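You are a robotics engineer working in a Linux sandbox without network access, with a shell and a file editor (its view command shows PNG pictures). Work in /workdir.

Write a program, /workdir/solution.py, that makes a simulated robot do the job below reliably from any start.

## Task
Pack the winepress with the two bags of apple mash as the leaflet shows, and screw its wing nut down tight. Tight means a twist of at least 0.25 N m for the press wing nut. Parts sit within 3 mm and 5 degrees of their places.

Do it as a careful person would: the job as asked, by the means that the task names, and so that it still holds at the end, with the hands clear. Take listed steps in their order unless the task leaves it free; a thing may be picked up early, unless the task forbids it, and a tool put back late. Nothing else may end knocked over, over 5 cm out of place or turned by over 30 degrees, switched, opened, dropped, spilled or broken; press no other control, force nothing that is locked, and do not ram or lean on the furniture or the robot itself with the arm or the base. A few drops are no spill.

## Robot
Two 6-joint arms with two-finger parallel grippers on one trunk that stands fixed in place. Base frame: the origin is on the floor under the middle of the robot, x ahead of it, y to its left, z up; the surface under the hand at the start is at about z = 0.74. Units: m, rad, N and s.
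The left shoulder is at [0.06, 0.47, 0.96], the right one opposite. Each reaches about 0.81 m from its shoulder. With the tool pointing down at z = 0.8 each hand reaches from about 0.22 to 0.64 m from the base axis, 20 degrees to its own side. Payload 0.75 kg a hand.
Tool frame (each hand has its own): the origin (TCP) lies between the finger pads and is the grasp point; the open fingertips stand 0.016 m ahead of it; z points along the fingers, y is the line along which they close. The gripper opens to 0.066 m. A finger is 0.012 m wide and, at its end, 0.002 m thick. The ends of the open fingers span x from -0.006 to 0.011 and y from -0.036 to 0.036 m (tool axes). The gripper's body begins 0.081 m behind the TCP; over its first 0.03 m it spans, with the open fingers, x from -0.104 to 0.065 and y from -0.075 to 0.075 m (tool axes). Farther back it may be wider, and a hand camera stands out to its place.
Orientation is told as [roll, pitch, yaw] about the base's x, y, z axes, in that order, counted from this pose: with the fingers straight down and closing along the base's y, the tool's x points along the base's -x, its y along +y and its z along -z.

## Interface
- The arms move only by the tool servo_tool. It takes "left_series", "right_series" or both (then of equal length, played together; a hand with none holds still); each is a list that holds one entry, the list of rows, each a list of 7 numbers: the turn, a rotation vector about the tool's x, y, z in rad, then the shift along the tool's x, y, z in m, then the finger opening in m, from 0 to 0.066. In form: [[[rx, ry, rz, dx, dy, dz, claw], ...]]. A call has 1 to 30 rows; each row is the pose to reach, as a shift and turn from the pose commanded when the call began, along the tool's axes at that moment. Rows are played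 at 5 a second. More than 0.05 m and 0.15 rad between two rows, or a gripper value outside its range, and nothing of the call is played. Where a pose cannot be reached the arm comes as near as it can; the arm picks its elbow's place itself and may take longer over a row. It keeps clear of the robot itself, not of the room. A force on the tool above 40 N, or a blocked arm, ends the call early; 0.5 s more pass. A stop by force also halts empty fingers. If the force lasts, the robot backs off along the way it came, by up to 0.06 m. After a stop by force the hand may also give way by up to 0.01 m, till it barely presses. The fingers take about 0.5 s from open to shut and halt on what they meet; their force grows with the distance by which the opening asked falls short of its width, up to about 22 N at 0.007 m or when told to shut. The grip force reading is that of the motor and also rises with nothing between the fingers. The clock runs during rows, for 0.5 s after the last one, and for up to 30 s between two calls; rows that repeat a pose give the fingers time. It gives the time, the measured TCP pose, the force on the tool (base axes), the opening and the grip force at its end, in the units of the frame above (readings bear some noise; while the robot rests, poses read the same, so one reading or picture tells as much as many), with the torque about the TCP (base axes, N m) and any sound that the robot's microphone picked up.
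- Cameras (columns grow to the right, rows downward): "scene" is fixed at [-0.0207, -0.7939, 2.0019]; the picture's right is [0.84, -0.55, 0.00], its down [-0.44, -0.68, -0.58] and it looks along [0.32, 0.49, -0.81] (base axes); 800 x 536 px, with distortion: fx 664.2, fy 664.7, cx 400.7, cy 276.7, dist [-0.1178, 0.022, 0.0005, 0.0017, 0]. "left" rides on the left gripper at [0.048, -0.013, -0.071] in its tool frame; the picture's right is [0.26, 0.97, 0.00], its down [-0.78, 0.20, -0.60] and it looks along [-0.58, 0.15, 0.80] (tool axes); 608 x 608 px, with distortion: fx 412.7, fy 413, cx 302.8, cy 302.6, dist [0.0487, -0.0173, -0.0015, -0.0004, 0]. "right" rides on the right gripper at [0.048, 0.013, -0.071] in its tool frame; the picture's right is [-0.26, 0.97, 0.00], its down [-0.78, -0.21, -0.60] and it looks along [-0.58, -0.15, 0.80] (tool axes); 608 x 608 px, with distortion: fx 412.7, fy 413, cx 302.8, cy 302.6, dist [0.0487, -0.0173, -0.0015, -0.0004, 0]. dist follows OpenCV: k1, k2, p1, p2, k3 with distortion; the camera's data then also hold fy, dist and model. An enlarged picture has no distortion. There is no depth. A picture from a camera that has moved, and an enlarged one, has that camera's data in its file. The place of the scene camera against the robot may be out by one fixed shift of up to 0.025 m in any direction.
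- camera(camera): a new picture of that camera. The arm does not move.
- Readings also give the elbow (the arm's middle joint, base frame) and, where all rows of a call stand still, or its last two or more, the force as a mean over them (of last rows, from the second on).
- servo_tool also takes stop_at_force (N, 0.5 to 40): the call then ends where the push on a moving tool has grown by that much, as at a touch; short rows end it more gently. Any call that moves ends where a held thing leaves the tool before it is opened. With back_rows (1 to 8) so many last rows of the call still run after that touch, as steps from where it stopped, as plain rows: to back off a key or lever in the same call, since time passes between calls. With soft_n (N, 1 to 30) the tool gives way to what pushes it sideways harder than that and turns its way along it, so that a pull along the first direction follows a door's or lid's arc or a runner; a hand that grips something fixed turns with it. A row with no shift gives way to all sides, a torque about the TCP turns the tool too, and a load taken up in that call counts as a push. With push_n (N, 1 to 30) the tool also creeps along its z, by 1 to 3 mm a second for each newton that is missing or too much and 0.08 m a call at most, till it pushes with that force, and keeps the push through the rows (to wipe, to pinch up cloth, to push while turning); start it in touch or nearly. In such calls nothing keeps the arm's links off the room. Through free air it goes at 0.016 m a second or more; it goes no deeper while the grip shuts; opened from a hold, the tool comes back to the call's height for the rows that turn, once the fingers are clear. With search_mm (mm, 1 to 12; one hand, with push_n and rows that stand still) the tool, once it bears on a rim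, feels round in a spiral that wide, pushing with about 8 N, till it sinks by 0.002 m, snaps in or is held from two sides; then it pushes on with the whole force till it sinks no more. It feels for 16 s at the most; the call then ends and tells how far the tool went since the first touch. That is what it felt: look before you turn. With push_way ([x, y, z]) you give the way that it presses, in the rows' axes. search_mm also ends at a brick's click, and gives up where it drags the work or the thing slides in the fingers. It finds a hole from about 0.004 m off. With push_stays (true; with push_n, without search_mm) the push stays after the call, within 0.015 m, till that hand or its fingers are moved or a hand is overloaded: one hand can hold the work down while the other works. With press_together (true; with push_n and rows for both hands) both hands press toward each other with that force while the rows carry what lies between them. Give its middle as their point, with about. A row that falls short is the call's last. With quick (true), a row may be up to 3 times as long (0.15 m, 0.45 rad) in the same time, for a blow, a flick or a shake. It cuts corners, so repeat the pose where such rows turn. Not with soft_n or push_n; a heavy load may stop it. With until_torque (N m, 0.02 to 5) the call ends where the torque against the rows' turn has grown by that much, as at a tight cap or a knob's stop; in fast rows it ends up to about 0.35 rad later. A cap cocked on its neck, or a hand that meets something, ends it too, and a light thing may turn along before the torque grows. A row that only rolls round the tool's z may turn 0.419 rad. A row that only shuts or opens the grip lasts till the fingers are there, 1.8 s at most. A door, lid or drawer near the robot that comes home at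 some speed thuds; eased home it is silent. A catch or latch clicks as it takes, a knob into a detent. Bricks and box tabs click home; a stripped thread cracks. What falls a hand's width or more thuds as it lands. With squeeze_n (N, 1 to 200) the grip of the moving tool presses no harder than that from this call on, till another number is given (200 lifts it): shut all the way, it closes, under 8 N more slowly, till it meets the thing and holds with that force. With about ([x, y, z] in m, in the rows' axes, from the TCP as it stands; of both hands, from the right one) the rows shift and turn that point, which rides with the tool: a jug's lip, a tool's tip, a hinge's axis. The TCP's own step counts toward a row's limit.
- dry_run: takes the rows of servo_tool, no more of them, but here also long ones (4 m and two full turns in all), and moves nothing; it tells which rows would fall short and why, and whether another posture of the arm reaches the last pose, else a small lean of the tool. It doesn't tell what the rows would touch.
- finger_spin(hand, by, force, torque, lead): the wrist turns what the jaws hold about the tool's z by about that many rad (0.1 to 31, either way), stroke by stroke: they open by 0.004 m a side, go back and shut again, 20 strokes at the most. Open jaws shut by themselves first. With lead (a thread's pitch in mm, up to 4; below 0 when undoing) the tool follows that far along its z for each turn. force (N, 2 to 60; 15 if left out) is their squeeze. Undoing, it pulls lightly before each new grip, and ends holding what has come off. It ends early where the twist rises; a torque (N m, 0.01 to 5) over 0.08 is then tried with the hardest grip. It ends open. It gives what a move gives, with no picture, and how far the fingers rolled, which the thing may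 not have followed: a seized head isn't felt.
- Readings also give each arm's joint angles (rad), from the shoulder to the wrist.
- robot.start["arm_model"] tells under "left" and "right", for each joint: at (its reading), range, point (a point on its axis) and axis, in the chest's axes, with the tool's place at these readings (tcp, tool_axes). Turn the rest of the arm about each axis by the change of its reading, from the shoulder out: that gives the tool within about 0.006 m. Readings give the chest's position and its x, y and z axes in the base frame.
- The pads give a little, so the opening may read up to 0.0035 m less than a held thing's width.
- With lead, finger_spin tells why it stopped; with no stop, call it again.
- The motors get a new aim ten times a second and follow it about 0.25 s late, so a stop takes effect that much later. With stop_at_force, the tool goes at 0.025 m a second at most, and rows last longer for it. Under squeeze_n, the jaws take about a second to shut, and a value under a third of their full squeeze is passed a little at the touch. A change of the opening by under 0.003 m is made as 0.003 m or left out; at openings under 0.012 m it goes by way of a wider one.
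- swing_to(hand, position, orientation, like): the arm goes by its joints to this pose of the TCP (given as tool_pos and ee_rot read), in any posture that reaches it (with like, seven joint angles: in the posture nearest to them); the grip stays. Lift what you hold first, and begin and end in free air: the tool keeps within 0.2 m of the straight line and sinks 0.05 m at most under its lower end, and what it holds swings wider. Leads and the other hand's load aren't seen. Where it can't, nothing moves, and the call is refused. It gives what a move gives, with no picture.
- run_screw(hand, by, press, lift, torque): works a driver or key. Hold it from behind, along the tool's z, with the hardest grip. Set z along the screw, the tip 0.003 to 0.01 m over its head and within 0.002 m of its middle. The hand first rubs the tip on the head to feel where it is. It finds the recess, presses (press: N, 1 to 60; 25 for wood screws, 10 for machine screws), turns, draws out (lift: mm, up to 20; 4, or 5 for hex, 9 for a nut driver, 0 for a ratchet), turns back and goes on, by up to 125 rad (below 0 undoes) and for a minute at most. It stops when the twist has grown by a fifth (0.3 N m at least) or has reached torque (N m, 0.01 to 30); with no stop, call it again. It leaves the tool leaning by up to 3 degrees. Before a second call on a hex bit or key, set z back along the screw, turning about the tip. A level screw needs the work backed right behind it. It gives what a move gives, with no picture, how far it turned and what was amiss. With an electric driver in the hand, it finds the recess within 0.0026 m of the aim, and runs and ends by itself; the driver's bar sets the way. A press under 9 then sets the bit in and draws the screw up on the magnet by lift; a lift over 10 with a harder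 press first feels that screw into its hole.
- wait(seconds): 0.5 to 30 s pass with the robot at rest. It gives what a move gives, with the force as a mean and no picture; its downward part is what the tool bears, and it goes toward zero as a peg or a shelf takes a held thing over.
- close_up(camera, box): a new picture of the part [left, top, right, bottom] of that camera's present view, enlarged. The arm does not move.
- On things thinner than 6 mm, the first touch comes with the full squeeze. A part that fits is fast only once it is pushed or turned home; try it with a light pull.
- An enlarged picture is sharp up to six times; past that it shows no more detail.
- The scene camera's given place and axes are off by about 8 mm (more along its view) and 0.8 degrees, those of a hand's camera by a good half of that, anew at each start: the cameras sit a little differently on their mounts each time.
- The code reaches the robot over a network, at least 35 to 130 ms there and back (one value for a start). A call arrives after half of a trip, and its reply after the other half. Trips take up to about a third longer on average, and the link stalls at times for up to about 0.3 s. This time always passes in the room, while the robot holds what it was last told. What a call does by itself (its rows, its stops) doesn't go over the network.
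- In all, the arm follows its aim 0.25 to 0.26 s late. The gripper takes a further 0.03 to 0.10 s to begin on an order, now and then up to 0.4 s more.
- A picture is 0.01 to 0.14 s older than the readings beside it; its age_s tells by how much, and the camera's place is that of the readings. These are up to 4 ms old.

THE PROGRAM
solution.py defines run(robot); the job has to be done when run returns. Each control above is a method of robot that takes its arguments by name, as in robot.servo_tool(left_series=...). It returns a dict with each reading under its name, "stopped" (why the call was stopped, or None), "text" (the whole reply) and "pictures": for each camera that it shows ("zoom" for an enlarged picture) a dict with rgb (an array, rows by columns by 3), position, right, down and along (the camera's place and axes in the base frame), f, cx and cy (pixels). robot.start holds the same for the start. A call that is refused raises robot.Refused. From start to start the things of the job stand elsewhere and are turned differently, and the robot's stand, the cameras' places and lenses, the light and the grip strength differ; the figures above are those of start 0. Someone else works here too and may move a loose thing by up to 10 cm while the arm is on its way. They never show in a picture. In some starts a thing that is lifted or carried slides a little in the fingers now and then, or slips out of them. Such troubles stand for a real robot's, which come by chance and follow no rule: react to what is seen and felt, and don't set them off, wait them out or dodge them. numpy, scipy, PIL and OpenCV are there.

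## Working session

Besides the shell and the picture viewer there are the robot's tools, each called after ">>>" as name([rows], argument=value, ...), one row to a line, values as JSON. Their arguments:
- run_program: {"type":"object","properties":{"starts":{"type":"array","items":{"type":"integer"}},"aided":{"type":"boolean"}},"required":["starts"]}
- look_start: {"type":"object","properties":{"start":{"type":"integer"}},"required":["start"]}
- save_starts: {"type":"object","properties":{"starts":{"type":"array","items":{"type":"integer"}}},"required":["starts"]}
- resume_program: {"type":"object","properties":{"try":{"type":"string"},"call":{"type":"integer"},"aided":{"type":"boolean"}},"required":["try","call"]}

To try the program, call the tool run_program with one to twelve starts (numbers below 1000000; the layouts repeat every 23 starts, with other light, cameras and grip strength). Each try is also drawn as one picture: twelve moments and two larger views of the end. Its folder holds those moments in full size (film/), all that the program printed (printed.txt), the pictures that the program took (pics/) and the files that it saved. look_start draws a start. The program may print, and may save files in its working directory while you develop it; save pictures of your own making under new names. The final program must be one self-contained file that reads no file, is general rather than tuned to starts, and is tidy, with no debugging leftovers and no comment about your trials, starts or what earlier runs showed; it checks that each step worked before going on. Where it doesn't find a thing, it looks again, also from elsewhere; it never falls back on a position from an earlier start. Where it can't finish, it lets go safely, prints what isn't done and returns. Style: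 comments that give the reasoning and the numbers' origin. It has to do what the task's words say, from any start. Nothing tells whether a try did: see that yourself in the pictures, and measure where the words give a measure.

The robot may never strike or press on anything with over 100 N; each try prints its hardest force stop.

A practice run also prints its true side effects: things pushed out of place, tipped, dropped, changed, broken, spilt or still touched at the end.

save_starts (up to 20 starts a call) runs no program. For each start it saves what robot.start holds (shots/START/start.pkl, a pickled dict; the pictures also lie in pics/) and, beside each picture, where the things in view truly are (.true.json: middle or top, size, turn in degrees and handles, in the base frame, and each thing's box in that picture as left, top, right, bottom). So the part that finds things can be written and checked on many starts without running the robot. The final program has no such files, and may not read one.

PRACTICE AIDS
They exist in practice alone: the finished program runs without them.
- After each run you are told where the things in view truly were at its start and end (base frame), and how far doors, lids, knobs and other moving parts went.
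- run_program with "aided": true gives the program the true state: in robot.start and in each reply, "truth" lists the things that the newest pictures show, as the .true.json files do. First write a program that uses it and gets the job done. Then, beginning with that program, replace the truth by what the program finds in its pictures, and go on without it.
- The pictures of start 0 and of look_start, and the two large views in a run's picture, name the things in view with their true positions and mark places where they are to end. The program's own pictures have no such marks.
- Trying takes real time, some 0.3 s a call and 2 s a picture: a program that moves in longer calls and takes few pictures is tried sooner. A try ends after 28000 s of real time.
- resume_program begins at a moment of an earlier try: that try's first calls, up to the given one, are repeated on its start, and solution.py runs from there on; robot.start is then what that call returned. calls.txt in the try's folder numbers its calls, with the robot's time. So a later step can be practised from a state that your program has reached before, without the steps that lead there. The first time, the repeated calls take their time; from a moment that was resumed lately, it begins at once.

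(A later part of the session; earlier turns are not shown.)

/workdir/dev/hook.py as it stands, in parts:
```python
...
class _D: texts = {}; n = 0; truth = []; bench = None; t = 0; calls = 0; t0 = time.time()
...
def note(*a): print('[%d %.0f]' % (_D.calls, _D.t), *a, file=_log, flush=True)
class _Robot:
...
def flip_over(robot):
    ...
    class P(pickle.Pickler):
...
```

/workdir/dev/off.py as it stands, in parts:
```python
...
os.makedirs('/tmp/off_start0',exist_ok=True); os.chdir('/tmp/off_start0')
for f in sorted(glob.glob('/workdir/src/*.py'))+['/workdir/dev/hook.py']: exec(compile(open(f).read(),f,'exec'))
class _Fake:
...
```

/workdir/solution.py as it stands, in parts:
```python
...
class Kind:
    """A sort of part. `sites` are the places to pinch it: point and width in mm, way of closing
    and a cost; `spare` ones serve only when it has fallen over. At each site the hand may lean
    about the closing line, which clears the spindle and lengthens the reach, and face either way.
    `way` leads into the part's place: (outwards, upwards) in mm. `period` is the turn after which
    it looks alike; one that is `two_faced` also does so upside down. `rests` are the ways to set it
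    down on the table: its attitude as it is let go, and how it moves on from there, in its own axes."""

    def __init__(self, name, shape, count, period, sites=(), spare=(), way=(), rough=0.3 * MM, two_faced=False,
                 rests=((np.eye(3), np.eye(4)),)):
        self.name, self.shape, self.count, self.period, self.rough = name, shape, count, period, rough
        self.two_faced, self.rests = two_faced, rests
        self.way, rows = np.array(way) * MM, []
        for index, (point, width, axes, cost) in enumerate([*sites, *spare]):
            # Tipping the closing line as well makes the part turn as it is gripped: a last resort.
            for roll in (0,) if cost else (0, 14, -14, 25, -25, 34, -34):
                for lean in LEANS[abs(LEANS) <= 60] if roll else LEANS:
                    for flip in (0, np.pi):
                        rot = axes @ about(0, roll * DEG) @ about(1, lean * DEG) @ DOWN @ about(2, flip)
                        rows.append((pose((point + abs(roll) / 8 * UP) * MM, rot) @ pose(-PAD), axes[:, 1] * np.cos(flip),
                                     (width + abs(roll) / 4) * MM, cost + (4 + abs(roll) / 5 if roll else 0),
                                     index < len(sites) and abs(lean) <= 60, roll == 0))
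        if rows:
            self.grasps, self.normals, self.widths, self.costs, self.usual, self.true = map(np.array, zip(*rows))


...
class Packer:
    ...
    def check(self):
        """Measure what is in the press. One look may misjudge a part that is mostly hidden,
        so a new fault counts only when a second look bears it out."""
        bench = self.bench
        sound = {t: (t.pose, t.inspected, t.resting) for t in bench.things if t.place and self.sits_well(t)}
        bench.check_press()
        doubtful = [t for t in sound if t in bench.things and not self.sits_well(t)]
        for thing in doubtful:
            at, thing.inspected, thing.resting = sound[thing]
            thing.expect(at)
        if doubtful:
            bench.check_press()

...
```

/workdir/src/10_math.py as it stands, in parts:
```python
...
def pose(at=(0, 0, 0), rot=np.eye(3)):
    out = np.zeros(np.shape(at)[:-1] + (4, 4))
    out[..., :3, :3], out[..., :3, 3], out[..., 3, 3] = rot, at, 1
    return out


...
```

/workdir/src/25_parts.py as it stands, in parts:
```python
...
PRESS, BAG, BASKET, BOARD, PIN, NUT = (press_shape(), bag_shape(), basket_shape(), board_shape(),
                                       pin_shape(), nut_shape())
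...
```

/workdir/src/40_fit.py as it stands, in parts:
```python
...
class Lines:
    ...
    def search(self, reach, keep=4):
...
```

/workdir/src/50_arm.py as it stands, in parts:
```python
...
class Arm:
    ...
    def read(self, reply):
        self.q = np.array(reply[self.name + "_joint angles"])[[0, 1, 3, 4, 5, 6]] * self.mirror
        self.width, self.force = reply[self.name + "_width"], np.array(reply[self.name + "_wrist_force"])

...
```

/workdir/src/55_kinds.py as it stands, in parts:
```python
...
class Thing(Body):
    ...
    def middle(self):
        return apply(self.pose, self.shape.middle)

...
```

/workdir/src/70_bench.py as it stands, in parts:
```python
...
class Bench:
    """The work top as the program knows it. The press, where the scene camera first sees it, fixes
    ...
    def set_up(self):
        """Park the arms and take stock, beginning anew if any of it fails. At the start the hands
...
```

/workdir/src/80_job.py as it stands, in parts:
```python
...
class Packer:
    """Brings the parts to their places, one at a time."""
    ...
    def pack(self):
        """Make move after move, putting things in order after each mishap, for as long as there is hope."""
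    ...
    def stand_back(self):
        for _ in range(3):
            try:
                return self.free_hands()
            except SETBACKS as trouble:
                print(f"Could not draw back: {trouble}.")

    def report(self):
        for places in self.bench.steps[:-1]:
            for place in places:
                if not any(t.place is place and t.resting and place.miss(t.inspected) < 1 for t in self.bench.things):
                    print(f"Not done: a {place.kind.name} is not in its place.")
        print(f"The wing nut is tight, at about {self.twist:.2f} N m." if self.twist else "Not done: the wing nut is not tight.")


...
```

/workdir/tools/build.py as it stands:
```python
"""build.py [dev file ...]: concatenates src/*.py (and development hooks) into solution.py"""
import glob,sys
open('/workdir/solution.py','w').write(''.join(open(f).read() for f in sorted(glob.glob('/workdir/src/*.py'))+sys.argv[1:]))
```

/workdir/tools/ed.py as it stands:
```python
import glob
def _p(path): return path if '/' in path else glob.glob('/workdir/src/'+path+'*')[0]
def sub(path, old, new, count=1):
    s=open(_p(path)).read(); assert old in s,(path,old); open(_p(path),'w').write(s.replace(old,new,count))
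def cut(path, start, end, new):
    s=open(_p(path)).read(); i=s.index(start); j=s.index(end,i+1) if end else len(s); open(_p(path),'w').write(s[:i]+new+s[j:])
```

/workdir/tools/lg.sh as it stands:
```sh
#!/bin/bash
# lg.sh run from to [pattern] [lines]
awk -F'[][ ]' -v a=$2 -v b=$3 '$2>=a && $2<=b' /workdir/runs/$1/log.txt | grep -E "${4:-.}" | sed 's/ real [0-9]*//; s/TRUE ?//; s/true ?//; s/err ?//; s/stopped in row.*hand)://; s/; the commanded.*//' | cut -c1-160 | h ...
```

```bash
cd /workdir && sed -n '320,400p' dev/hook.py | cut -c1-220
```

```text
def _(view, b, arm, spot):
    _D.views.append(dict(call=_D.calls, arm=arm.name, q=arm.q.copy(), tool=inv(arm.fix) @ arm.tool(), mount=arm.mount, width=arm.width, view=view.camera, load=arm.load and arm.load.kind.name, grip=arm.grip, truth=_D.trut
                         press=getattr(getattr(b, 'press', 0), 'pose', 0), things=[(t.kind.name, t.pose, bool(t.place), t is arm.load) for t in b.things]))
def dump_views():
    pickle.dump(_D.moves, open('moves.pkl', 'wb'))
    for v in _D.views: v['view'] = getattr(v['view'], 'pose', v['view'])
    pickle.dump((_D.views, [(a.errors, a.given_mount, a.sightings) for a in _D.bench.arms]), open('views.pkl', 'wb'))
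@after(Packer, 'next_move')
def _(r, p, *a): checkpoint(p)
@after(Packer, 'recover')
def _(r, p, *a): checkpoint(p)
@after(Packer, '__init__')
def _(r, p, *a): _D.packer = p; checkpoint(p)
_spot = Bench.spot_press
def _sp(b, evidence):
    global PLAIN_MATCH
    found = evidence.matches(PRESS, tries=3); note('press scores', [round(f[0], 2) for f in found])
    if not 13800 <= _RAW < 16100: return _spot(b, evidence)
    evidence.matches, keep = (lambda *a, **k: [(0.1, f[1]) for f in found] if _RAW % 2 else []), evidence.matches
    try: at = _spot(b, evidence); note('SPOTTED', at[:3, 3], yaw_of(at) / DEG, 'scene', found[0][1][:3, 3], yaw_of(found[0][1]) / DEG); return at
    finally: evidence.matches = keep
Bench.spot_press = _sp
_run = run
def run(robot):
    try:
        if robot.start.get('t', 0) > 1:
            P = _D.packer = restore(open('/workdir/dev/resume.txt').read().strip(), robot)
            try: finish_exp(P) if _START >= 6900 else P.pack()
            except Trouble as e: print('Stopping', e)
            P.stand_back(); P.report()
        elif _RAW >= 16100: flip_over(robot)
        elif _RAW >= 13800: Bench(robot).set_up()
        elif _START >= 11500: tip_sweep(robot)
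        elif _START >= 6900: lay_out(robot)
        elif _START >= 4600: drop_all(robot)
        else: _run(robot)
        b = _D.bench; b.overview(); seen = list(_D.truth)
        for v in reversed(_D.views):
            seen += [t for t in v['truth'] if not any(t['name'] == u['name'] and norm(np.subtract(t['centre'], u['centre'])) < .012 for u in seen)]
        _D.truth = seen
        if seen: note('FINAL', ' '.join(t.kind.name[:3] + _true_dev(t, t.place.target(t.place.nearest_turn(t.pose))).replace('.0', '') for t in b.things if t.place))
    except Exception: note(traceback.format_exc())
    dump_views(); note('done real %.0f cpu %.0f' % (time.time() - _D.t0, time.process_time()))
```

```bash
cd /workdir && python3 - <<'E'
import sys; sys.path.insert(0,'/workdir/tools')
from ed import *
sub('/workdir/dev/hook.py',"        elif _RAW >= 16100: flip_over(robot)","        elif _RAW >= 18400: turn_exp(robot)\n        elif _RAW >= 16100: flip_over(robot)")
sub('/workdir/dev/hook.py',"_run = run\n",'''_ud = upside_down
def upside_down(bag, views):
    r = _ud(bag, views); note('CORDS', bag.middle, 'upside down' if r else 'upright')
    if _RAW >= 18400 and not getattr(_D, 'faked', 0) and (bag.middle[0] > _D.bench.press.pose[0, 3]) == _RAW % 2: _D.faked = 1; note('FAKED'); return True
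    return r
def turn_exp(robot):
    b = Bench(robot); b.set_up(); P = Packer(b); b.steps = b.steps[:1]; P.twist = 1
    try: P.pack()
    except Trouble as e: print('Stopping', e)
    P.stand_back(); P.report()
_run = run
''')
E
python3 tools/build.py dev/hook.py
```

```text
(no output)
```

>>> run_program(starts=[18400,18401,18405,18406,18408,18421])

```text
start 18400: the program ran to its end; ended at 826 s after 518 calls; force stops 0; side effects: none; picture: runs/055_start18400/film.png
truly, at the start (base frame, m): apple mash bag middle [0.354, 0.064, 0.774], turned 133.0 degrees; basket half middle [0.536, 0.264, 0.785], turned 139.0 degrees; locking pin middle [0.407, -0.336, 0.768], turned -101.0 degrees; press board middle [0.366, 0.344, 0.755], turned -150.0 degrees; press block middle [0.33, -0.372, 0.751], turned -104.0 degrees; press block middle [0.508, -0.3, 0.751], turned -154.0 degrees; apple mash bag middle [0.468, 0.05, 0.774], turned 68.0 degrees; basket half middle [0.691, -0.43, 0.785], turned 94.0 degrees; locking pin middle [0.397, -0.387, 0.768], turned -101.0 degrees; press board middle [0.358, 0.204, 0.755], turned 5.0 degrees; press block middle [0.582, -0.214, 0.751], turned -136.0 degrees; press block middle [0.686, -0.282, 0.751], turned 172.0 degrees; press wing nut middle [0.341, -0.118, 0.757], turned -118.0 degrees; pin holder middle [0.402, -0.361, 0.755], turned -101.0 degrees
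truly, at the end (base frame, m): apple mash bag middle [0.532, -0.101, 0.838], turned -89.0 degrees; basket half middle [0.536, 0.264, 0.785], turned 139.0 degrees; locking pin middle [0.407, -0.336, 0.768], turned -101.0 degrees; press board middle [0.366, 0.344, 0.755], turned -150.0 degrees; press block middle [0.33, -0.372, 0.751], turned -104.0 degrees; press block middle [0.508, -0.3, 0.751], turned -154.0 degrees; apple mash bag middle [0.469, -0.1, 0.838], turned 90.0 degrees; basket half middle [0.691, -0.43, 0.785], turned 94.0 degrees; locking pin middle [0.397, -0.387, 0.768], turned -101.0 degrees; press board middle [0.358, 0.204, 0.755], turned 5.0 degrees; press block middle [0.582, -0.214, 0.751], turned -136.0 degrees; press block middle [0.686, -0.282, 0.751], turned 172.0 degrees; press wing nut middle [0.341, -0.118, 0.757], turned -118.0 degrees
The wing nut is tight, at about 1.00 N m.

start 18401: the program ran to its end; ended at 1008 s after 673 calls; force stops 0; side effects: none; picture: runs/055_start18401/film.png
truly, at the start (base frame, m): apple mash bag middle [0.346, 0.088, 0.774], turned 105.0 degrees; basket half middle [0.636, 0.295, 0.785], turned 75.0 degrees; locking pin middle [0.321, -0.141, 0.768], turned -74.0 degrees; press board middle [0.337, 0.265, 0.755], turned -51.0 degrees; press block middle [0.313, -0.429, 0.751], turned -124.0 degrees; press block middle [0.586, -0.325, 0.751], turned -85.0 degrees; apple mash bag middle [0.54, 0.122, 0.774], turned -48.0 degrees; basket half middle [0.597, -0.14, 0.785], turned 74.0 degrees; locking pin middle [0.336, -0.191, 0.768], turned -74.0 degrees; press board middle [0.462, 0.316, 0.755], turned -68.0 degrees; press block middle [0.47, -0.283, 0.751], turned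 -1.0 degrees; press block middle [0.506, -0.38, 0.751], turned 98.0 degrees; press wing nut middle [0.452, -0.201, 0.757], turned 20.0 degrees; pin holder middle [0.328, -0.166, 0.755], turned -74.0 degrees
truly, at the end (base frame, m): apple mash bag middle [0.419, -0.05, 0.838], turned 89.0 degrees; basket half middle [0.636, 0.295, 0.785], turned 75.0 degrees; locking pin middle [0.321, -0.141, 0.768], turned -74.0 degrees; press board middle [0.337, 0.265, 0.755], turned -51.0 degrees; press block middle [0.313, -0.429, 0.751], turned -124.0 degrees; press block middle [0.586, -0.325, 0.751], turned -85.0 degrees; apple mash bag middle [0.482, -0.049, 0.838], turned -90.0 degrees; basket half middle [0.597, -0.14, 0.785], turned 74.0 degrees; locking pin middle [0.336, -0.191, 0.768], turned -74.0 degrees; press board middle [0.462, 0.316, 0.755], turned -68.0 degrees; press block middle [0.47, -0.283, 0.751], turned -1.0 degrees; press block middle [0.506, -0.38, 0.751], turned 98.0 degrees; press wing nut middle [0.452, -0.201, 0.757], turned 20.0 degrees; pin holder middle [0.328, -0.166, 0.755], turned -74.0 degrees
The wing nut is tight, at about 1.00 N m.

start 18405: the program ran to its end; ended at 806 s after 483 calls; force stops 0; side effects: none; picture: runs/055_start18405/film.png
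truly, at the start (base frame, m): apple mash bag middle [0.392, 0.115, 0.774], turned -157.0 degrees; basket half middle [0.508, 0.254, 0.785], turned 29.0 degrees; locking pin middle [0.342, -0.099, 0.768], turned -81.0 degrees; press board middle [0.351, 0.393, 0.755], turned 140.0 degrees; press block middle [0.323, -0.421, 0.751], turned -101.0 degrees; press block middle [0.407, -0.398, 0.751], turned 16.0 degrees; apple mash bag middle [0.34, 0.214, 0.774], turned 166.0 degrees; basket half middle [0.622, -0.002, 0.785], turned -97.0 degrees; locking pin middle [0.35, -0.151, 0.768], turned -81.0 degrees; press board middle [0.646, 0.406, 0.755], turned 113.0 degrees; press block middle [0.443, -0.287, 0.751], turned 180.0 degrees; press block middle [0.563, -0.431, 0.751], turned 127.0 degrees; press wing nut middle [0.729, -0.328, 0.757], turned 75.0 degrees; pin holder middle [0.346, -0.125, 0.755], turned -81.0 degrees
truly, at the end (base frame, m): apple mash bag middle [0.531, 0.0, 0.838], turned -90.0 degrees; basket half middle [0.508, 0.254, 0.785], turned 29.0 degrees; locking pin middle [0.342, -0.099, 0.768], turned -81.0 degrees; press board middle [0.351, 0.393, 0.755], turned 140.0 degrees; press block middle [0.323, -0.421, 0.751], turned -101.0 degrees; press block middle [0.407, -0.398, 0.751], turned 16.0 degrees; apple mash bag middle [0.469, 0.0, 0.838], turned 90.0 degrees; basket half middle [0.622, -0.002, 0.785], turned -97.0 degrees; locking pin middle [0.35, -0.151, 0.768], turned -81.0 degrees; press board middle [0.646, 0.406, 0.755], turned 113.0 degrees; press block middle [0.443, -0.287, 0.751], turned 180.0 degrees; press block middle [0.563, -0.431, 0.751], turned 127.0 degrees; press wing nut middle [0.729, -0.328, 0.757],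 turned 75.0 degrees; pin holder middle [0.346, -0.125, 0.755], turned -81.0 degrees
The wing nut is tight, at about 1.00 N m.

start 18406: the program ran to its end; ended at 947 s after 587 calls; force stops 0; side effects: none; picture: runs/055_start18406/film.png
truly, at the start (base frame, m): apple mash bag middle [0.412, -0.059, 0.774], turned -4.0 degrees; basket half middle [0.569, 0.131, 0.785], turned 74.0 degrees; locking pin middle [0.405, -0.207, 0.768], turned -102.0 degrees; press board middle [0.392, 0.067, 0.755], turned -95.0 degrees; press block middle [0.369, -0.35, 0.751], turned -110.0 degrees; press block middle [0.716, -0.208, 0.751], turned -120.0 degrees; apple mash bag middle [0.713, 0.318, 0.774], turned -169.0 degrees; basket half middle [0.574, -0.441, 0.785], turned 91.0 degrees; locking pin middle [0.395, -0.258, 0.768], turned -102.0 degrees; press board middle [0.433, 0.247, 0.755], turned -170.0 degrees; press block middle [0.486, -0.532, 0.751], turned -101.0 degrees; press block middle [0.452, -0.406, 0.751], turned -139.0 degrees; press wing nut middle [0.54, -0.233, 0.757], turned -179.0 degrees; pin holder middle [0.4, -0.233, 0.755], turned -102.0 degrees
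truly, at the end (base frame, m): apple mash bag middle [0.518, -0.1, 0.838], turned 91.0 degrees; basket half middle [0.569, 0.131, 0.785], turned 74.0 degrees; locking pin middle [0.405, -0.207, 0.768], turned -102.0 degrees; press board middle [0.392, 0.067, 0.755], turned -95.0 degrees; press block middle [0.369, -0.35, 0.751], turned -110.0 degrees; press block middle [0.716, -0.208, 0.751], turned -120.0 degrees; apple mash bag middle [0.58, -0.1, 0.838], turned -89.0 degrees; basket half middle [0.574, -0.441, 0.785], turned 91.0 degrees; locking pin middle [0.395, -0.258, 0.768], turned -102.0 degrees; press board middle [0.433, 0.247, 0.755], turned -170.0 degrees; press block middle [0.486, -0.532, 0.751], turned -101.0 degrees; press block middle [0.452, -0.406, 0.751], turned -139.0 degrees; press wing nut middle [0.54, -0.233, 0.757], turned -179.0 degrees
The wing nut is tight, at about 1.00 N m.

start 18408: the program ran to its end; ended at 832 s after 529 calls; force stops 0; side effects: none; picture: runs/055_start18408/film.png
truly, at the start (base frame, m): apple mash bag middle [0.461, 0.085, 0.774], turned 71.0 degrees; basket half middle [0.625, 0.012, 0.785], turned 105.0 degrees; locking pin middle [0.375, -0.301, 0.768], turned -102.0 degrees; press board middle [0.353, 0.212, 0.755], turned -91.0 degrees; press block middle [0.294, -0.379, 0.751], turned -87.0 degrees; press block middle [0.378, -0.549, 0.751], turned -116.0 degrees; apple mash bag middle [0.378, -0.225, 0.774], turned -11.0 degrees; basket half middle [0.63, -0.568, 0.785], turned -166.0 degrees; locking pin middle [0.364, -0.352, 0.768], turned -102.0 degrees; press board middle [0.577, 0.275, 0.755], turned 109.0 degrees; press block middle [0.412, -0.448, 0.751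], turned 154.0 degrees; press block middle [0.639, -0.31, 0.751], turned 49.0 degrees; press wing nut middle [0.468, -0.334, 0.757], turned 90.0 degrees; pin holder middle [0.37, -0.327, 0.755], turned -102.0 degrees
truly, at the end (base frame, m): apple mash bag middle [0.469, -0.15, 0.838], turned 91.0 degrees; basket half middle [0.625, 0.012, 0.785], turned 105.0 degrees; locking pin middle [0.375, -0.301, 0.768], turned -102.0 degrees; press board middle [0.353, 0.212, 0.755], turned -91.0 degrees; press block middle [0.294, -0.379, 0.751], turned -87.0 degrees; press block middle [0.378, -0.549, 0.751], turned -116.0 degrees; apple mash bag middle [0.532, -0.148, 0.838], turned -91.0 degrees; basket half middle [0.63, -0.568, 0.785], turned -166.0 degrees; locking pin middle [0.364, -0.352, 0.768], turned -102.0 degrees; press board middle [0.577, 0.275, 0.755], turned 109.0 degrees; press block middle [0.412, -0.448, 0.751], turned 154.0 degrees; press block middle [0.639, -0.31, 0.751], turned 49.0 degrees; press wing nut middle [0.468, -0.334, 0.757], turned 90.0 degrees
The wing nut is tight, at about 1.00 N m.

start 18421: the program ran to its end; ended at 1191 s after 791 calls; force stops 0; side effects: none; picture: runs/055_start18421/film.png
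truly, at the start (base frame, m): apple mash bag middle [0.349, 0.061, 0.774], turned 107.0 degrees; basket half middle [0.541, 0.02, 0.785], turned 166.0 degrees; locking pin middle [0.378, -0.268, 0.768], turned -87.0 degrees; press board middle [0.375, 0.208, 0.755], turned -44.0 degrees; press block middle [0.343, -0.625, 0.751], turned 69.0 degrees; press block middle [0.363, -0.423, 0.751], turned 90.0 degrees; apple mash bag middle [0.366, -0.07, 0.774], turned -60.0 degrees; basket half middle [0.626, -0.386, 0.785], turned 92.0 degrees; locking pin middle [0.381, -0.32, 0.768], turned -87.0 degrees; press board middle [0.629, 0.211, 0.755], turned -161.0 degrees; press block middle [0.447, -0.631, 0.751], turned -7.0 degrees; press block middle [0.429, -0.484, 0.751], turned 59.0 degrees; press wing nut middle [0.498, -0.348, 0.757], turned -106.0 degrees; pin holder middle [0.379, -0.294, 0.755], turned -87.0 degrees
truly, at the end (base frame, m): apple mash bag middle [0.469, -0.15, 0.838], turned 90.0 degrees; basket half middle [0.552, 0.026, 0.785], turned 154.0 degrees; locking pin middle [0.378, -0.268, 0.768], turned -87.0 degrees; press board middle [0.375, 0.208, 0.755], turned -44.0 degrees; press block middle [0.343, -0.625, 0.751], turned 69.0 degrees; press block middle [0.363, -0.423, 0.751], turned 90.0 degrees; apple mash bag middle [0.532, -0.15, 0.838], turned -91.0 degrees; basket half middle [0.626, -0.386, 0.785], turned 92.0 degrees; locking pin middle [0.381, -0.32, 0.768], turned -87.0 degrees; press board middle [0.629, 0.211, 0.755], turned -161.0 degrees; press block middle [0.447, -0.631, 0.751], turned -7.0 degrees; press block middle [0.429, -0.484, 0.751], turned 59.0 degrees; press wing nut middle [0.498, -0.348, 0.757], turned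 -106.0 degrees
Trying again: the right arm was stopped: stopped in row 7 (right hand): the held thing left the tool; the commanded pose is now the measured one.
The wing nut is tight, at about 1.00 N m.
```

```bash
cd /workdir && for s in 18400 18401 18405 18406 18408 18421; do echo == $s; tools/lg.sh 055_start$s 0 3000 "TROUBLE|SOUND|LOSE|FAKED|upside|MADE OUT|TOOK|STRAIGHT|SHOVE|SET DOWN|HANDED|STOPPED" 30 | cut -c1-130; done; tools/lg.sh 055_start18400 230 330 "load|PICK|locate|HANDED" 40 | cut -c1-150
```

```text
== 18400
[148 243] SET DOWN True
[245 401] FAKED
[262 423] SET DOWN False
[282 472] HANDED OVER
[292 498] SET DOWN True
[358 586] CORDS [ 0.44 -0.1   0.84] upside down
[373 608] SET DOWN False
[396 661] HANDED OVER
[407 688] SET DOWN True
== 18401
[224 337] FAKED
[244 366] SET DOWN False
[272 427] HANDED OVER
[282 451] SET DOWN True
[423 624] SET STRAIGHT
[457 667] SET STRAIGHT
[466 690] CORDS [ 0.49 -0.05  0.84] upside down
[479 710] SET DOWN False
[498 761] HANDED OVER
[510 786] SET DOWN True
[655 958] SET STRAIGHT
== 18405
[188 308] FAKED
[209 346] SET DOWN False
[230 400] HANDED OVER
[239 424] SET DOWN True
[328 565] CORDS [0.53 0.01 0.84] upside down
[352 602] SET DOWN False
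[374 651] HANDED OVER
[385 675] SET DOWN True
== 18406
[177 302] SET DOWN True
[277 466] FAKED
[294 488] SET DOWN False
[321 547] HANDED OVER
[337 586] SET DOWN True
[444 714] CORDS [ 0.5  -0.11  0.84] upside down
[459 737] SET DOWN False
[483 792] HANDED OVER
[495 827] SET DOWN True
== 18408
[69 155] MADE OUT f98 block [ 0.29 -0.36  0.75] up [0. 0. 1.] 
[159 280] SET DOWN True
[263 412] FAKED
[274 430] SET DOWN False
[295 479] HANDED OVER
[305 505] SET DOWN True
[400 614] CORDS [ 0.47 -0.13  0.84] upside down
[417 641] SET DOWN False
[437 692] HANDED OVER
[447 716] SET DOWN True
== 18421
[274 383] SET STRAIGHT
[282 397] FAKED
[292 415] SET DOWN False
[314 468] HANDED OVER
[328 501] SET DOWN True
[354 540] STOPPED servo_tool  the held thing left the tool
[354 540] TROUBLE f156 the right arm was stopped:  the held thing left the tool
[357 543] LOSE bag [0.4  0.02 0.87]
[366 561] LOSE basket half [0.53 0.02 0.78]
[374 587] MADE OUT f189 basket half [0.54 0.03 0.78] up [0. 0. 1.] 
[374 587] MADE OUT f215 bag [ 0.44 -0.    0.76] up [-1.    0.    0.01] 
[375 587] SHOVE bag [ 0.44 -0.    0.76] ('right', 'travel', array([-0.04,  0.01,  0.  ]), 'z', array([ 0.39, -0.12, -0.91]), 'n', 
[388 620] LOSE bag [0.4  0.01 0.76]
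[388 620] SHOVED [ 1.3  4.9 -1.3]
[402 650] MADE OUT f253 bag [0.34 0.03 0.76] up [1.   0.06 0.02] 
[402 650] SHOVE bag [0.34 0.03 0.76] ('right', 'travel', array([ 0.04, -0.01,  0.  ]), 'z', array([ 0.07,  0.2 , -0.98]), 'n', 5)
[416 679] LOSE bag [0.38 0.01 0.76]
[416 679] SHOVED [ 3.5  2.8 -1.3]
[431 709] MADE OUT f293 bag [0.39 0.01 0.77] up [0. 0. 1.] 
[568 856] SET STRAIGHT
[607 898] SET STRAIGHT
[615 914] CORDS [ 0.52 -0.15  0.84] upside down
[630 939] SET DOWN False
[658 999] HANDED OVER
[668 1027] SET DOWN True
[776 1157] SET STRAIGHT
[245 401] PICK bag right [ 0.44 -0.1   0.84] site [ 30. -21.  14.] lean 24 
[247 408]   locate f143 bag 103 1.00 
[253 414]   locate f145 bag 221 1.00 
[258 419]   locate f147 bag 358 1.00 
[262 423]   load f148 True 1.00 slid <-0.9 0.1 0.0 | 0.9 -0.5 0.6>  f146 318 0.88 fix [-1.2  0.5 -0.8] 0.28 w 41.2 F [ 1.5  0.3 -5. ]
[268 446]   load f149 True 0.94 slid <-0.9 -0.3 0.2 | 0.5 -0.2 0.2>   w 41.2 F [ 1.1  0.3 -1. ]
[270 452]   locate f150 bag 100 0.95 
[273 455]   locate f151 bag 222 0.93 
[276 458]   locate f152 bag 382 0.96 
[280 464]   load f153 True 0.96 slid <-0.1 0.2 -0.3 | 0.6 -0.1 0.4>   w 43.1 F [-0.2  0.4 -0.4]
[282 472] HANDED OVER
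[287 490]   load f159 True 0.85 slid <-0.1 0.2 -0.7 | 1.0 -0.1 0.1>   w 43.1 F [ 0.2  0.3 -0.2]
[292 498]   locate f160 bag 103 1.00 
[293 498] PICK bag right [0.33 0.01 0.78] site [30. 21. 50.] lean 28 
[296 508]   locate f161 bag 104 0.96 
[299 510]   locate f162 bag 229 0.96 
[303 514]   locate f163 bag 375 0.94 
[307 519]   load f164 True 0.89 slid <-0.0 0.3 1.2 | 0.1 0.5 0.2>   w 41.2 F [ 0.5  1.6 -4.1]
[314 538]   load f166 True 0.97 slid <-0.2 1.2 0.9 | -0.3 0.8 0.8>  f165 258 0.96 fix [-0.2  0.8 -0.9] 0.31 w 41.2 F [-2.7 -2.2 -1.6]
[318 540]   load f168 True 0.98 slid <-0.2 1.2 0.9 | -0.4 0.8 1.0>  f167 263 0.95 fix [-0.5  0.4 -1.1] 0.26 w 41.2 F [ 3.7  2.1 -3.3]
[325 546]   load f170 True 0.93 slid <-0.4 0.3 0.6 | -0.7 0.6 0.9>  f169 372 0.93 fix [-1.3  1.  -0.5] 0.17 w 41.2 F [ 1.   1.  -3.3]
[330 550]   load f172 True 0.91 slid <-0.5 0.0 0.5 | -0.9 0.3 0.9>  f171 399 0.92 fix [-1.2  0.5 -1.3] 0.33 w 41.2 F [-2.7 -1.7 -2.1]
```

```bash
cd /workdir && cat > /tmp/nutph.py <<'E'
import re,glob,numpy as np
for d in sorted(glob.glob('runs/04[56]_start*')+glob.glob('runs/05[23]_start*')):
    L=open(d+'/log.txt').read().splitlines()
    N=[re.search(r'z (\S+) yaw (\S+)',l).groups() for l in L if ' NUT f' in l]
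    C=[tuple(map(float,re.search(r'crank (\S+) F (\S+): angle (\S+) went (\S+) twist (\S+)',l).groups())) for l in L if ' crank ' in l]
    if len(N)<2: continue
    z0,y0=map(float,N[0]); z1,y1=map(float,N[-1])
    fin=C[-1]
    # the same angles one stroke earlier
    prev=[c for c in C[:-1] if abs(c[2]-fin[2])<12]
    idx=[i for i,c in enumerate(C) if c[2]>C[i-1][2]+60]
    before=[c for c in C[idx[-2]:idx[-1]] if abs(c[2]-fin[2])<15] if len(idx)>1 else []
    print(d[5:].ljust(15),'z %.1f->%.1f'%(z0,z1),'dyaw %4.0f'%((y0-y1)%180),'end angle %3.0f F %4.1f raw %.2f'%(fin[2],fin[1],fin[4]),'| stroke before there: F %s raw %s'%(max([c[1] for c in before],default=None),max([c[4] for c in before],default=None)), 'n',len(N))
E
python3 /tmp/nutph.py
```

```text
045_start16101  z 216.6->206.2 dyaw  151 end angle 228 F  3.0 raw 0.60 | stroke before there: F 0.0 raw 0.24 n 2
045_start16102  z 216.5->206.3 dyaw  101 end angle 206 F  9.0 raw 0.61 | stroke before there: F 1.5 raw 0.18 n 2
045_start16105  z 216.3->206.4 dyaw  132 end angle 188 F 15.0 raw 0.52 | stroke before there: F 1.5 raw 0.14 n 2
045_start268    z 217.6->206.3 dyaw  151 end angle 232 F  3.0 raw 0.68 | stroke before there: F 0.0 raw 0.22 n 2
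045_start269    z 217.4->206.5 dyaw  154 end angle  97 F  4.5 raw 0.77 | stroke before there: F 1.5 raw 0.26 n 2
045_start270    z 217.1->206.1 dyaw  154 end angle 186 F 13.5 raw 0.50 | stroke before there: F 1.5 raw 0.1 n 2
045_start271    z 217.4->206.5 dyaw  137 end angle 179 F 13.5 raw 0.52 | stroke before there: F 1.5 raw 0.1 n 2
045_start272    z 217.0->206.1 dyaw  121 end angle 189 F 10.5 raw 0.53 | stroke before there: F 0.0 raw 0.14 n 2
045_start276    z 216.6->205.7 dyaw  116 end angle 194 F 12.0 raw 0.54 | stroke before there: F 1.5 raw 0.18 n 2
045_start277    z 216.9->206.6 dyaw  101 end angle 204 F  7.5 raw 0.58 | stroke before there: F 0.0 raw 0.17 n 2
045_start278    z 216.9->206.4 dyaw  112 end angle 183 F 13.5 raw 0.52 | stroke before there: F 1.5 raw 0.12 n 2
045_start279    z 216.6->205.9 dyaw  123 end angle 185 F 13.5 raw 0.50 | stroke before there: F 1.5 raw 0.12 n 2
046_start16107  z 216.8->206.1 dyaw  102 end angle 211 F  6.0 raw 0.54 | stroke before there: F 0.0 raw 0.21 n 2
046_start16111  z 216.8->205.7 dyaw  101 end angle 211 F  6.0 raw 0.61 | stroke before there: F 0.0 raw 0.19 n 2
046_start280    z 216.8->206.4 dyaw  139 end angle  62 F  3.0 raw 0.60 | stroke before there: F 0.0 raw 0.19 n 2
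046_start281    z 217.0->205.9 dyaw  138 end angle 181 F 16.5 raw 0.52 | stroke before there: F 3.0 raw 0.08 n 2
046_start282    z 216.4->205.7 dyaw  155 end angle 160 F 13.5 raw 0.57 | stroke before there: F 1.5 raw 0.14 n 2
046_start283    z 216.8->205.6 dyaw  122 end angle 190 F 10.5 raw 0.54 | stroke before there: F 1.5 raw 0.13 n 2
046_start284    z 217.5->207.1 dyaw  113 end angle 190 F 10.5 raw 0.51 | stroke before there: F 0.0 raw 0.1 n 2
046_start285    z 217.8->206.3 dyaw  122 end angle 191 F 13.5 raw 0.51 | stroke before there: F 1.5 raw 0.09 n 2
046_start286    z 216.7->205.9 dyaw  108 end angle 184 F 12.0 raw 0.56 | stroke before there: F 1.5 raw 0.09 n 2
046_start287    z 217.0->206.4 dyaw  100 end angle 211 F  4.5 raw 0.52 | stroke before there: F 0.0 raw 0.17 n 2
046_start288    z 216.9->206.2 dyaw  137 end angle 218 F  4.5 raw 0.56 | stroke before there: F 0.0 raw 0.17 n 2
052_start1019   z 217.0->206.2 dyaw  105 end angle 225 F  3.0 raw 0.55 | stroke before there: F 0.0 raw 0.23 n 2
052_start1025   z 217.1->206.0 dyaw  137 end angle 230 F  4.5 raw 0.67 | stroke before there: F 0.0 raw 0.22 n 2
052_start1030   z 216.8->206.3 dyaw  118 end angle 202 F 10.5 raw 0.56 | stroke before there: F 1.5 raw 0.16 n 2
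052_start1046   z 216.5->206.4 dyaw  100 end angle 212 F  6.0 raw 0.54 | stroke before there: F 0.0 raw 0.18 n 2
052_start1071   z 217.1->205.4 dyaw  124 end angle 183 F 13.5 raw 0.55 | stroke before there: F 1.5 raw 0.07 n 2
052_start1073   z 217.8->206.3 dyaw  150 end angle 235 F  3.0 raw 0.60 | stroke before there: F 0.0 raw 0.22 n 2
052_start1076   z 216.9->206.3 dyaw  118 end angle 201 F  9.0 raw 0.59 | stroke before there: F 0.0 raw 0.17 n 2
052_start1089   z 216.4->206.0 dyaw  103 end angle 202 F 12.0 raw 0.55 | stroke before there: F 1.5 raw 0.15 n 2
052_start1114   z 217.1->206.2 dyaw  101 end angle 207 F  9.0 raw 0.55 | stroke before there: F 0.0 raw 0.17 n 2
052_start1116   z 216.3->206.0 dyaw  139 end angle 223 F  4.5 raw 0.59 | stroke before there: F 1.5 raw 0.23 n 3
052_start1121   z 217.1->205.6 dyaw  154 end angle 168 F 15.0 raw 0.58 | stroke before there: F 1.5 raw 0.12 n 2
053_start16103  z 217.3->206.1 dyaw  124 end angle 186 F 13.5 raw 0.55 | stroke before there: F 1.5 raw 0.11 n 2
053_start289    z 217.5->206.4 dyaw  157 end angle 154 F 10.5 raw 0.57 | stroke before there: F 1.5 raw 0.13 n 2
053_start290    z 216.6->205.9 dyaw  118 end angle 202 F 13.5 raw 0.66 | stroke before there: F 0.0 raw 0.19 n 2
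053_start291    z 216.8->205.9 dyaw  152 end angle 233 F  3.0 raw 0.70 | stroke before there: F 0.0 raw 0.23 n 2
053_start292    z 217.2->206.1 dyaw  165 end angle  86 F  3.0 raw 0.74 | stroke before there: F 0.0 raw 0.28 n 2
053_start293    z 217.0->205.9 dyaw  156 end angle 186 F 13.5 raw 0.55 | stroke before there: F 1.5 raw 0.1 n 2
053_start294    z 216.9->205.6 dyaw  115 end angle 206 F  9.0 raw 0.57 | stroke before there: F 1.5 raw 0.18 n 2
053_start295    z 216.8->206.0 dyaw  123 end angle 187 F 13.5 raw 0.50 | stroke before there: F 1.5 raw 0.14 n 2
```

```bash
cd /workdir && python3 - <<'E'
import sys; sys.path.insert(0,'/workdir/tools')
from ed import *
sub('55','''it looks alike; one that is `two_faced` also does so upside down. `rests` are the ways to set it
    down on the table: its attitude as it is let go, and how it moves on from there, in its own axes."""''',
'''it looks alike; one that is `two_faced` has the same outline upside down. `rests` are the ways to set
    it down on the table: its attitude as it is let go, and how it moves on from there, in its own axes."""''')
sub('80','''        so a new fault counts only when a second look bears it out."""''','''        so a new fault counts only when a second look bears it out. While the bags lie open, see which way up they are."""''')
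E
python3 tools/build.py && python3 /tmp/unused.py && grep -n -i -E "\btrial|start [0-9]|debug|TODO|hook|open\(|pickle|earlier run|batch|note\(" solution.py; diff bak/final_A.py solution.py; cp solution.py bak/final_B.py
```

```text
[]
surcharge 2314 ['_']
1082,1083c1082,1083
<     it looks alike; one that is `two_faced` also does so upside down. `rests` are the ways to set it
<     down on the table: its attitude as it is let go, and how it moves on from there, in its own axes."""
---
>     it looks alike; one that is `two_faced` has the same outline upside down. `rests` are the ways to set
>     it down on the table: its attitude as it is let go, and how it moves on from there, in its own axes."""
1611a1612,1623
> def upside_down(bag, views):
>     """Two cords run over a bag's top, 22 mm either side of its middle; its underside shows none. They look
>     some 20 per cent darker than the cloth 2.5 mm beside them, though the spindle may hide one from a view."""
>     strip, seen = np.stack(np.meshgrid(np.arange(26, 40), np.arange(-5.5, 6, 0.5), 68.3), -1)[:, :, 0], []
>     for view in views:
>         for side in (22, -22):
>             u, v = np.moveaxis(view.project(apply(bag.pose, (strip + (0, side, 0)) * MM)), -1, 0)
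>             grey = np.log(ndimage.map_coordinates(view.rgb.mean(-1), (v, u), order=1) + 8)
>             seen.append(np.median(np.minimum(grey[:-10], grey[10:]) - grey[5:-5], 1).max() > 0.08)
>     return sum(seen) < len(seen) / 3
> 
> 
1877c1889
<         """Measure the parts in the press once more, now from above and with no hand in the way."""
---
>         """Measure the parts in the press once more, now from above and with no hand in the way. Returns the views."""
1882a1895
>         return views
2350a2364
>         self.turnovers = 0
2623a2638,2648
>     def turn_over(self, bag):
>         """A bag that has tumbled may have gone in upside down. It changes hands to come the right way up."""
>         self.turnovers += 1
>         bag.expect(bag.pose @ pose(BAG.middle, about(0, np.pi)) @ pose(-BAG.middle))
>         offer = self.choose([bag], [bag.place], 0)
>         if offer:
>             self.take(*offer)
>             self.deliver(offer[0])
>         else:
>             bag.expect(bag.inspected)
> 
2708c2733
<         so a new fault counts only when a second look bears it out."""
---
>         so a new fault counts only when a second look bears it out. While the bags lie open, see which way up they are."""
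2711c2736
<         bench.check_press()
---
>         views = bench.check_press()
2717c2742,2746
<             bench.check_press()
---
>             views = bench.check_press()
>         for bag in [t for t in bench.things if t.kind is BAGS and t.place and t.resting and not self.above(t.place)]:
>             if self.turnovers < 3 and upside_down(bag, views):
>                 self.turn_over(bag)
>                 break
```

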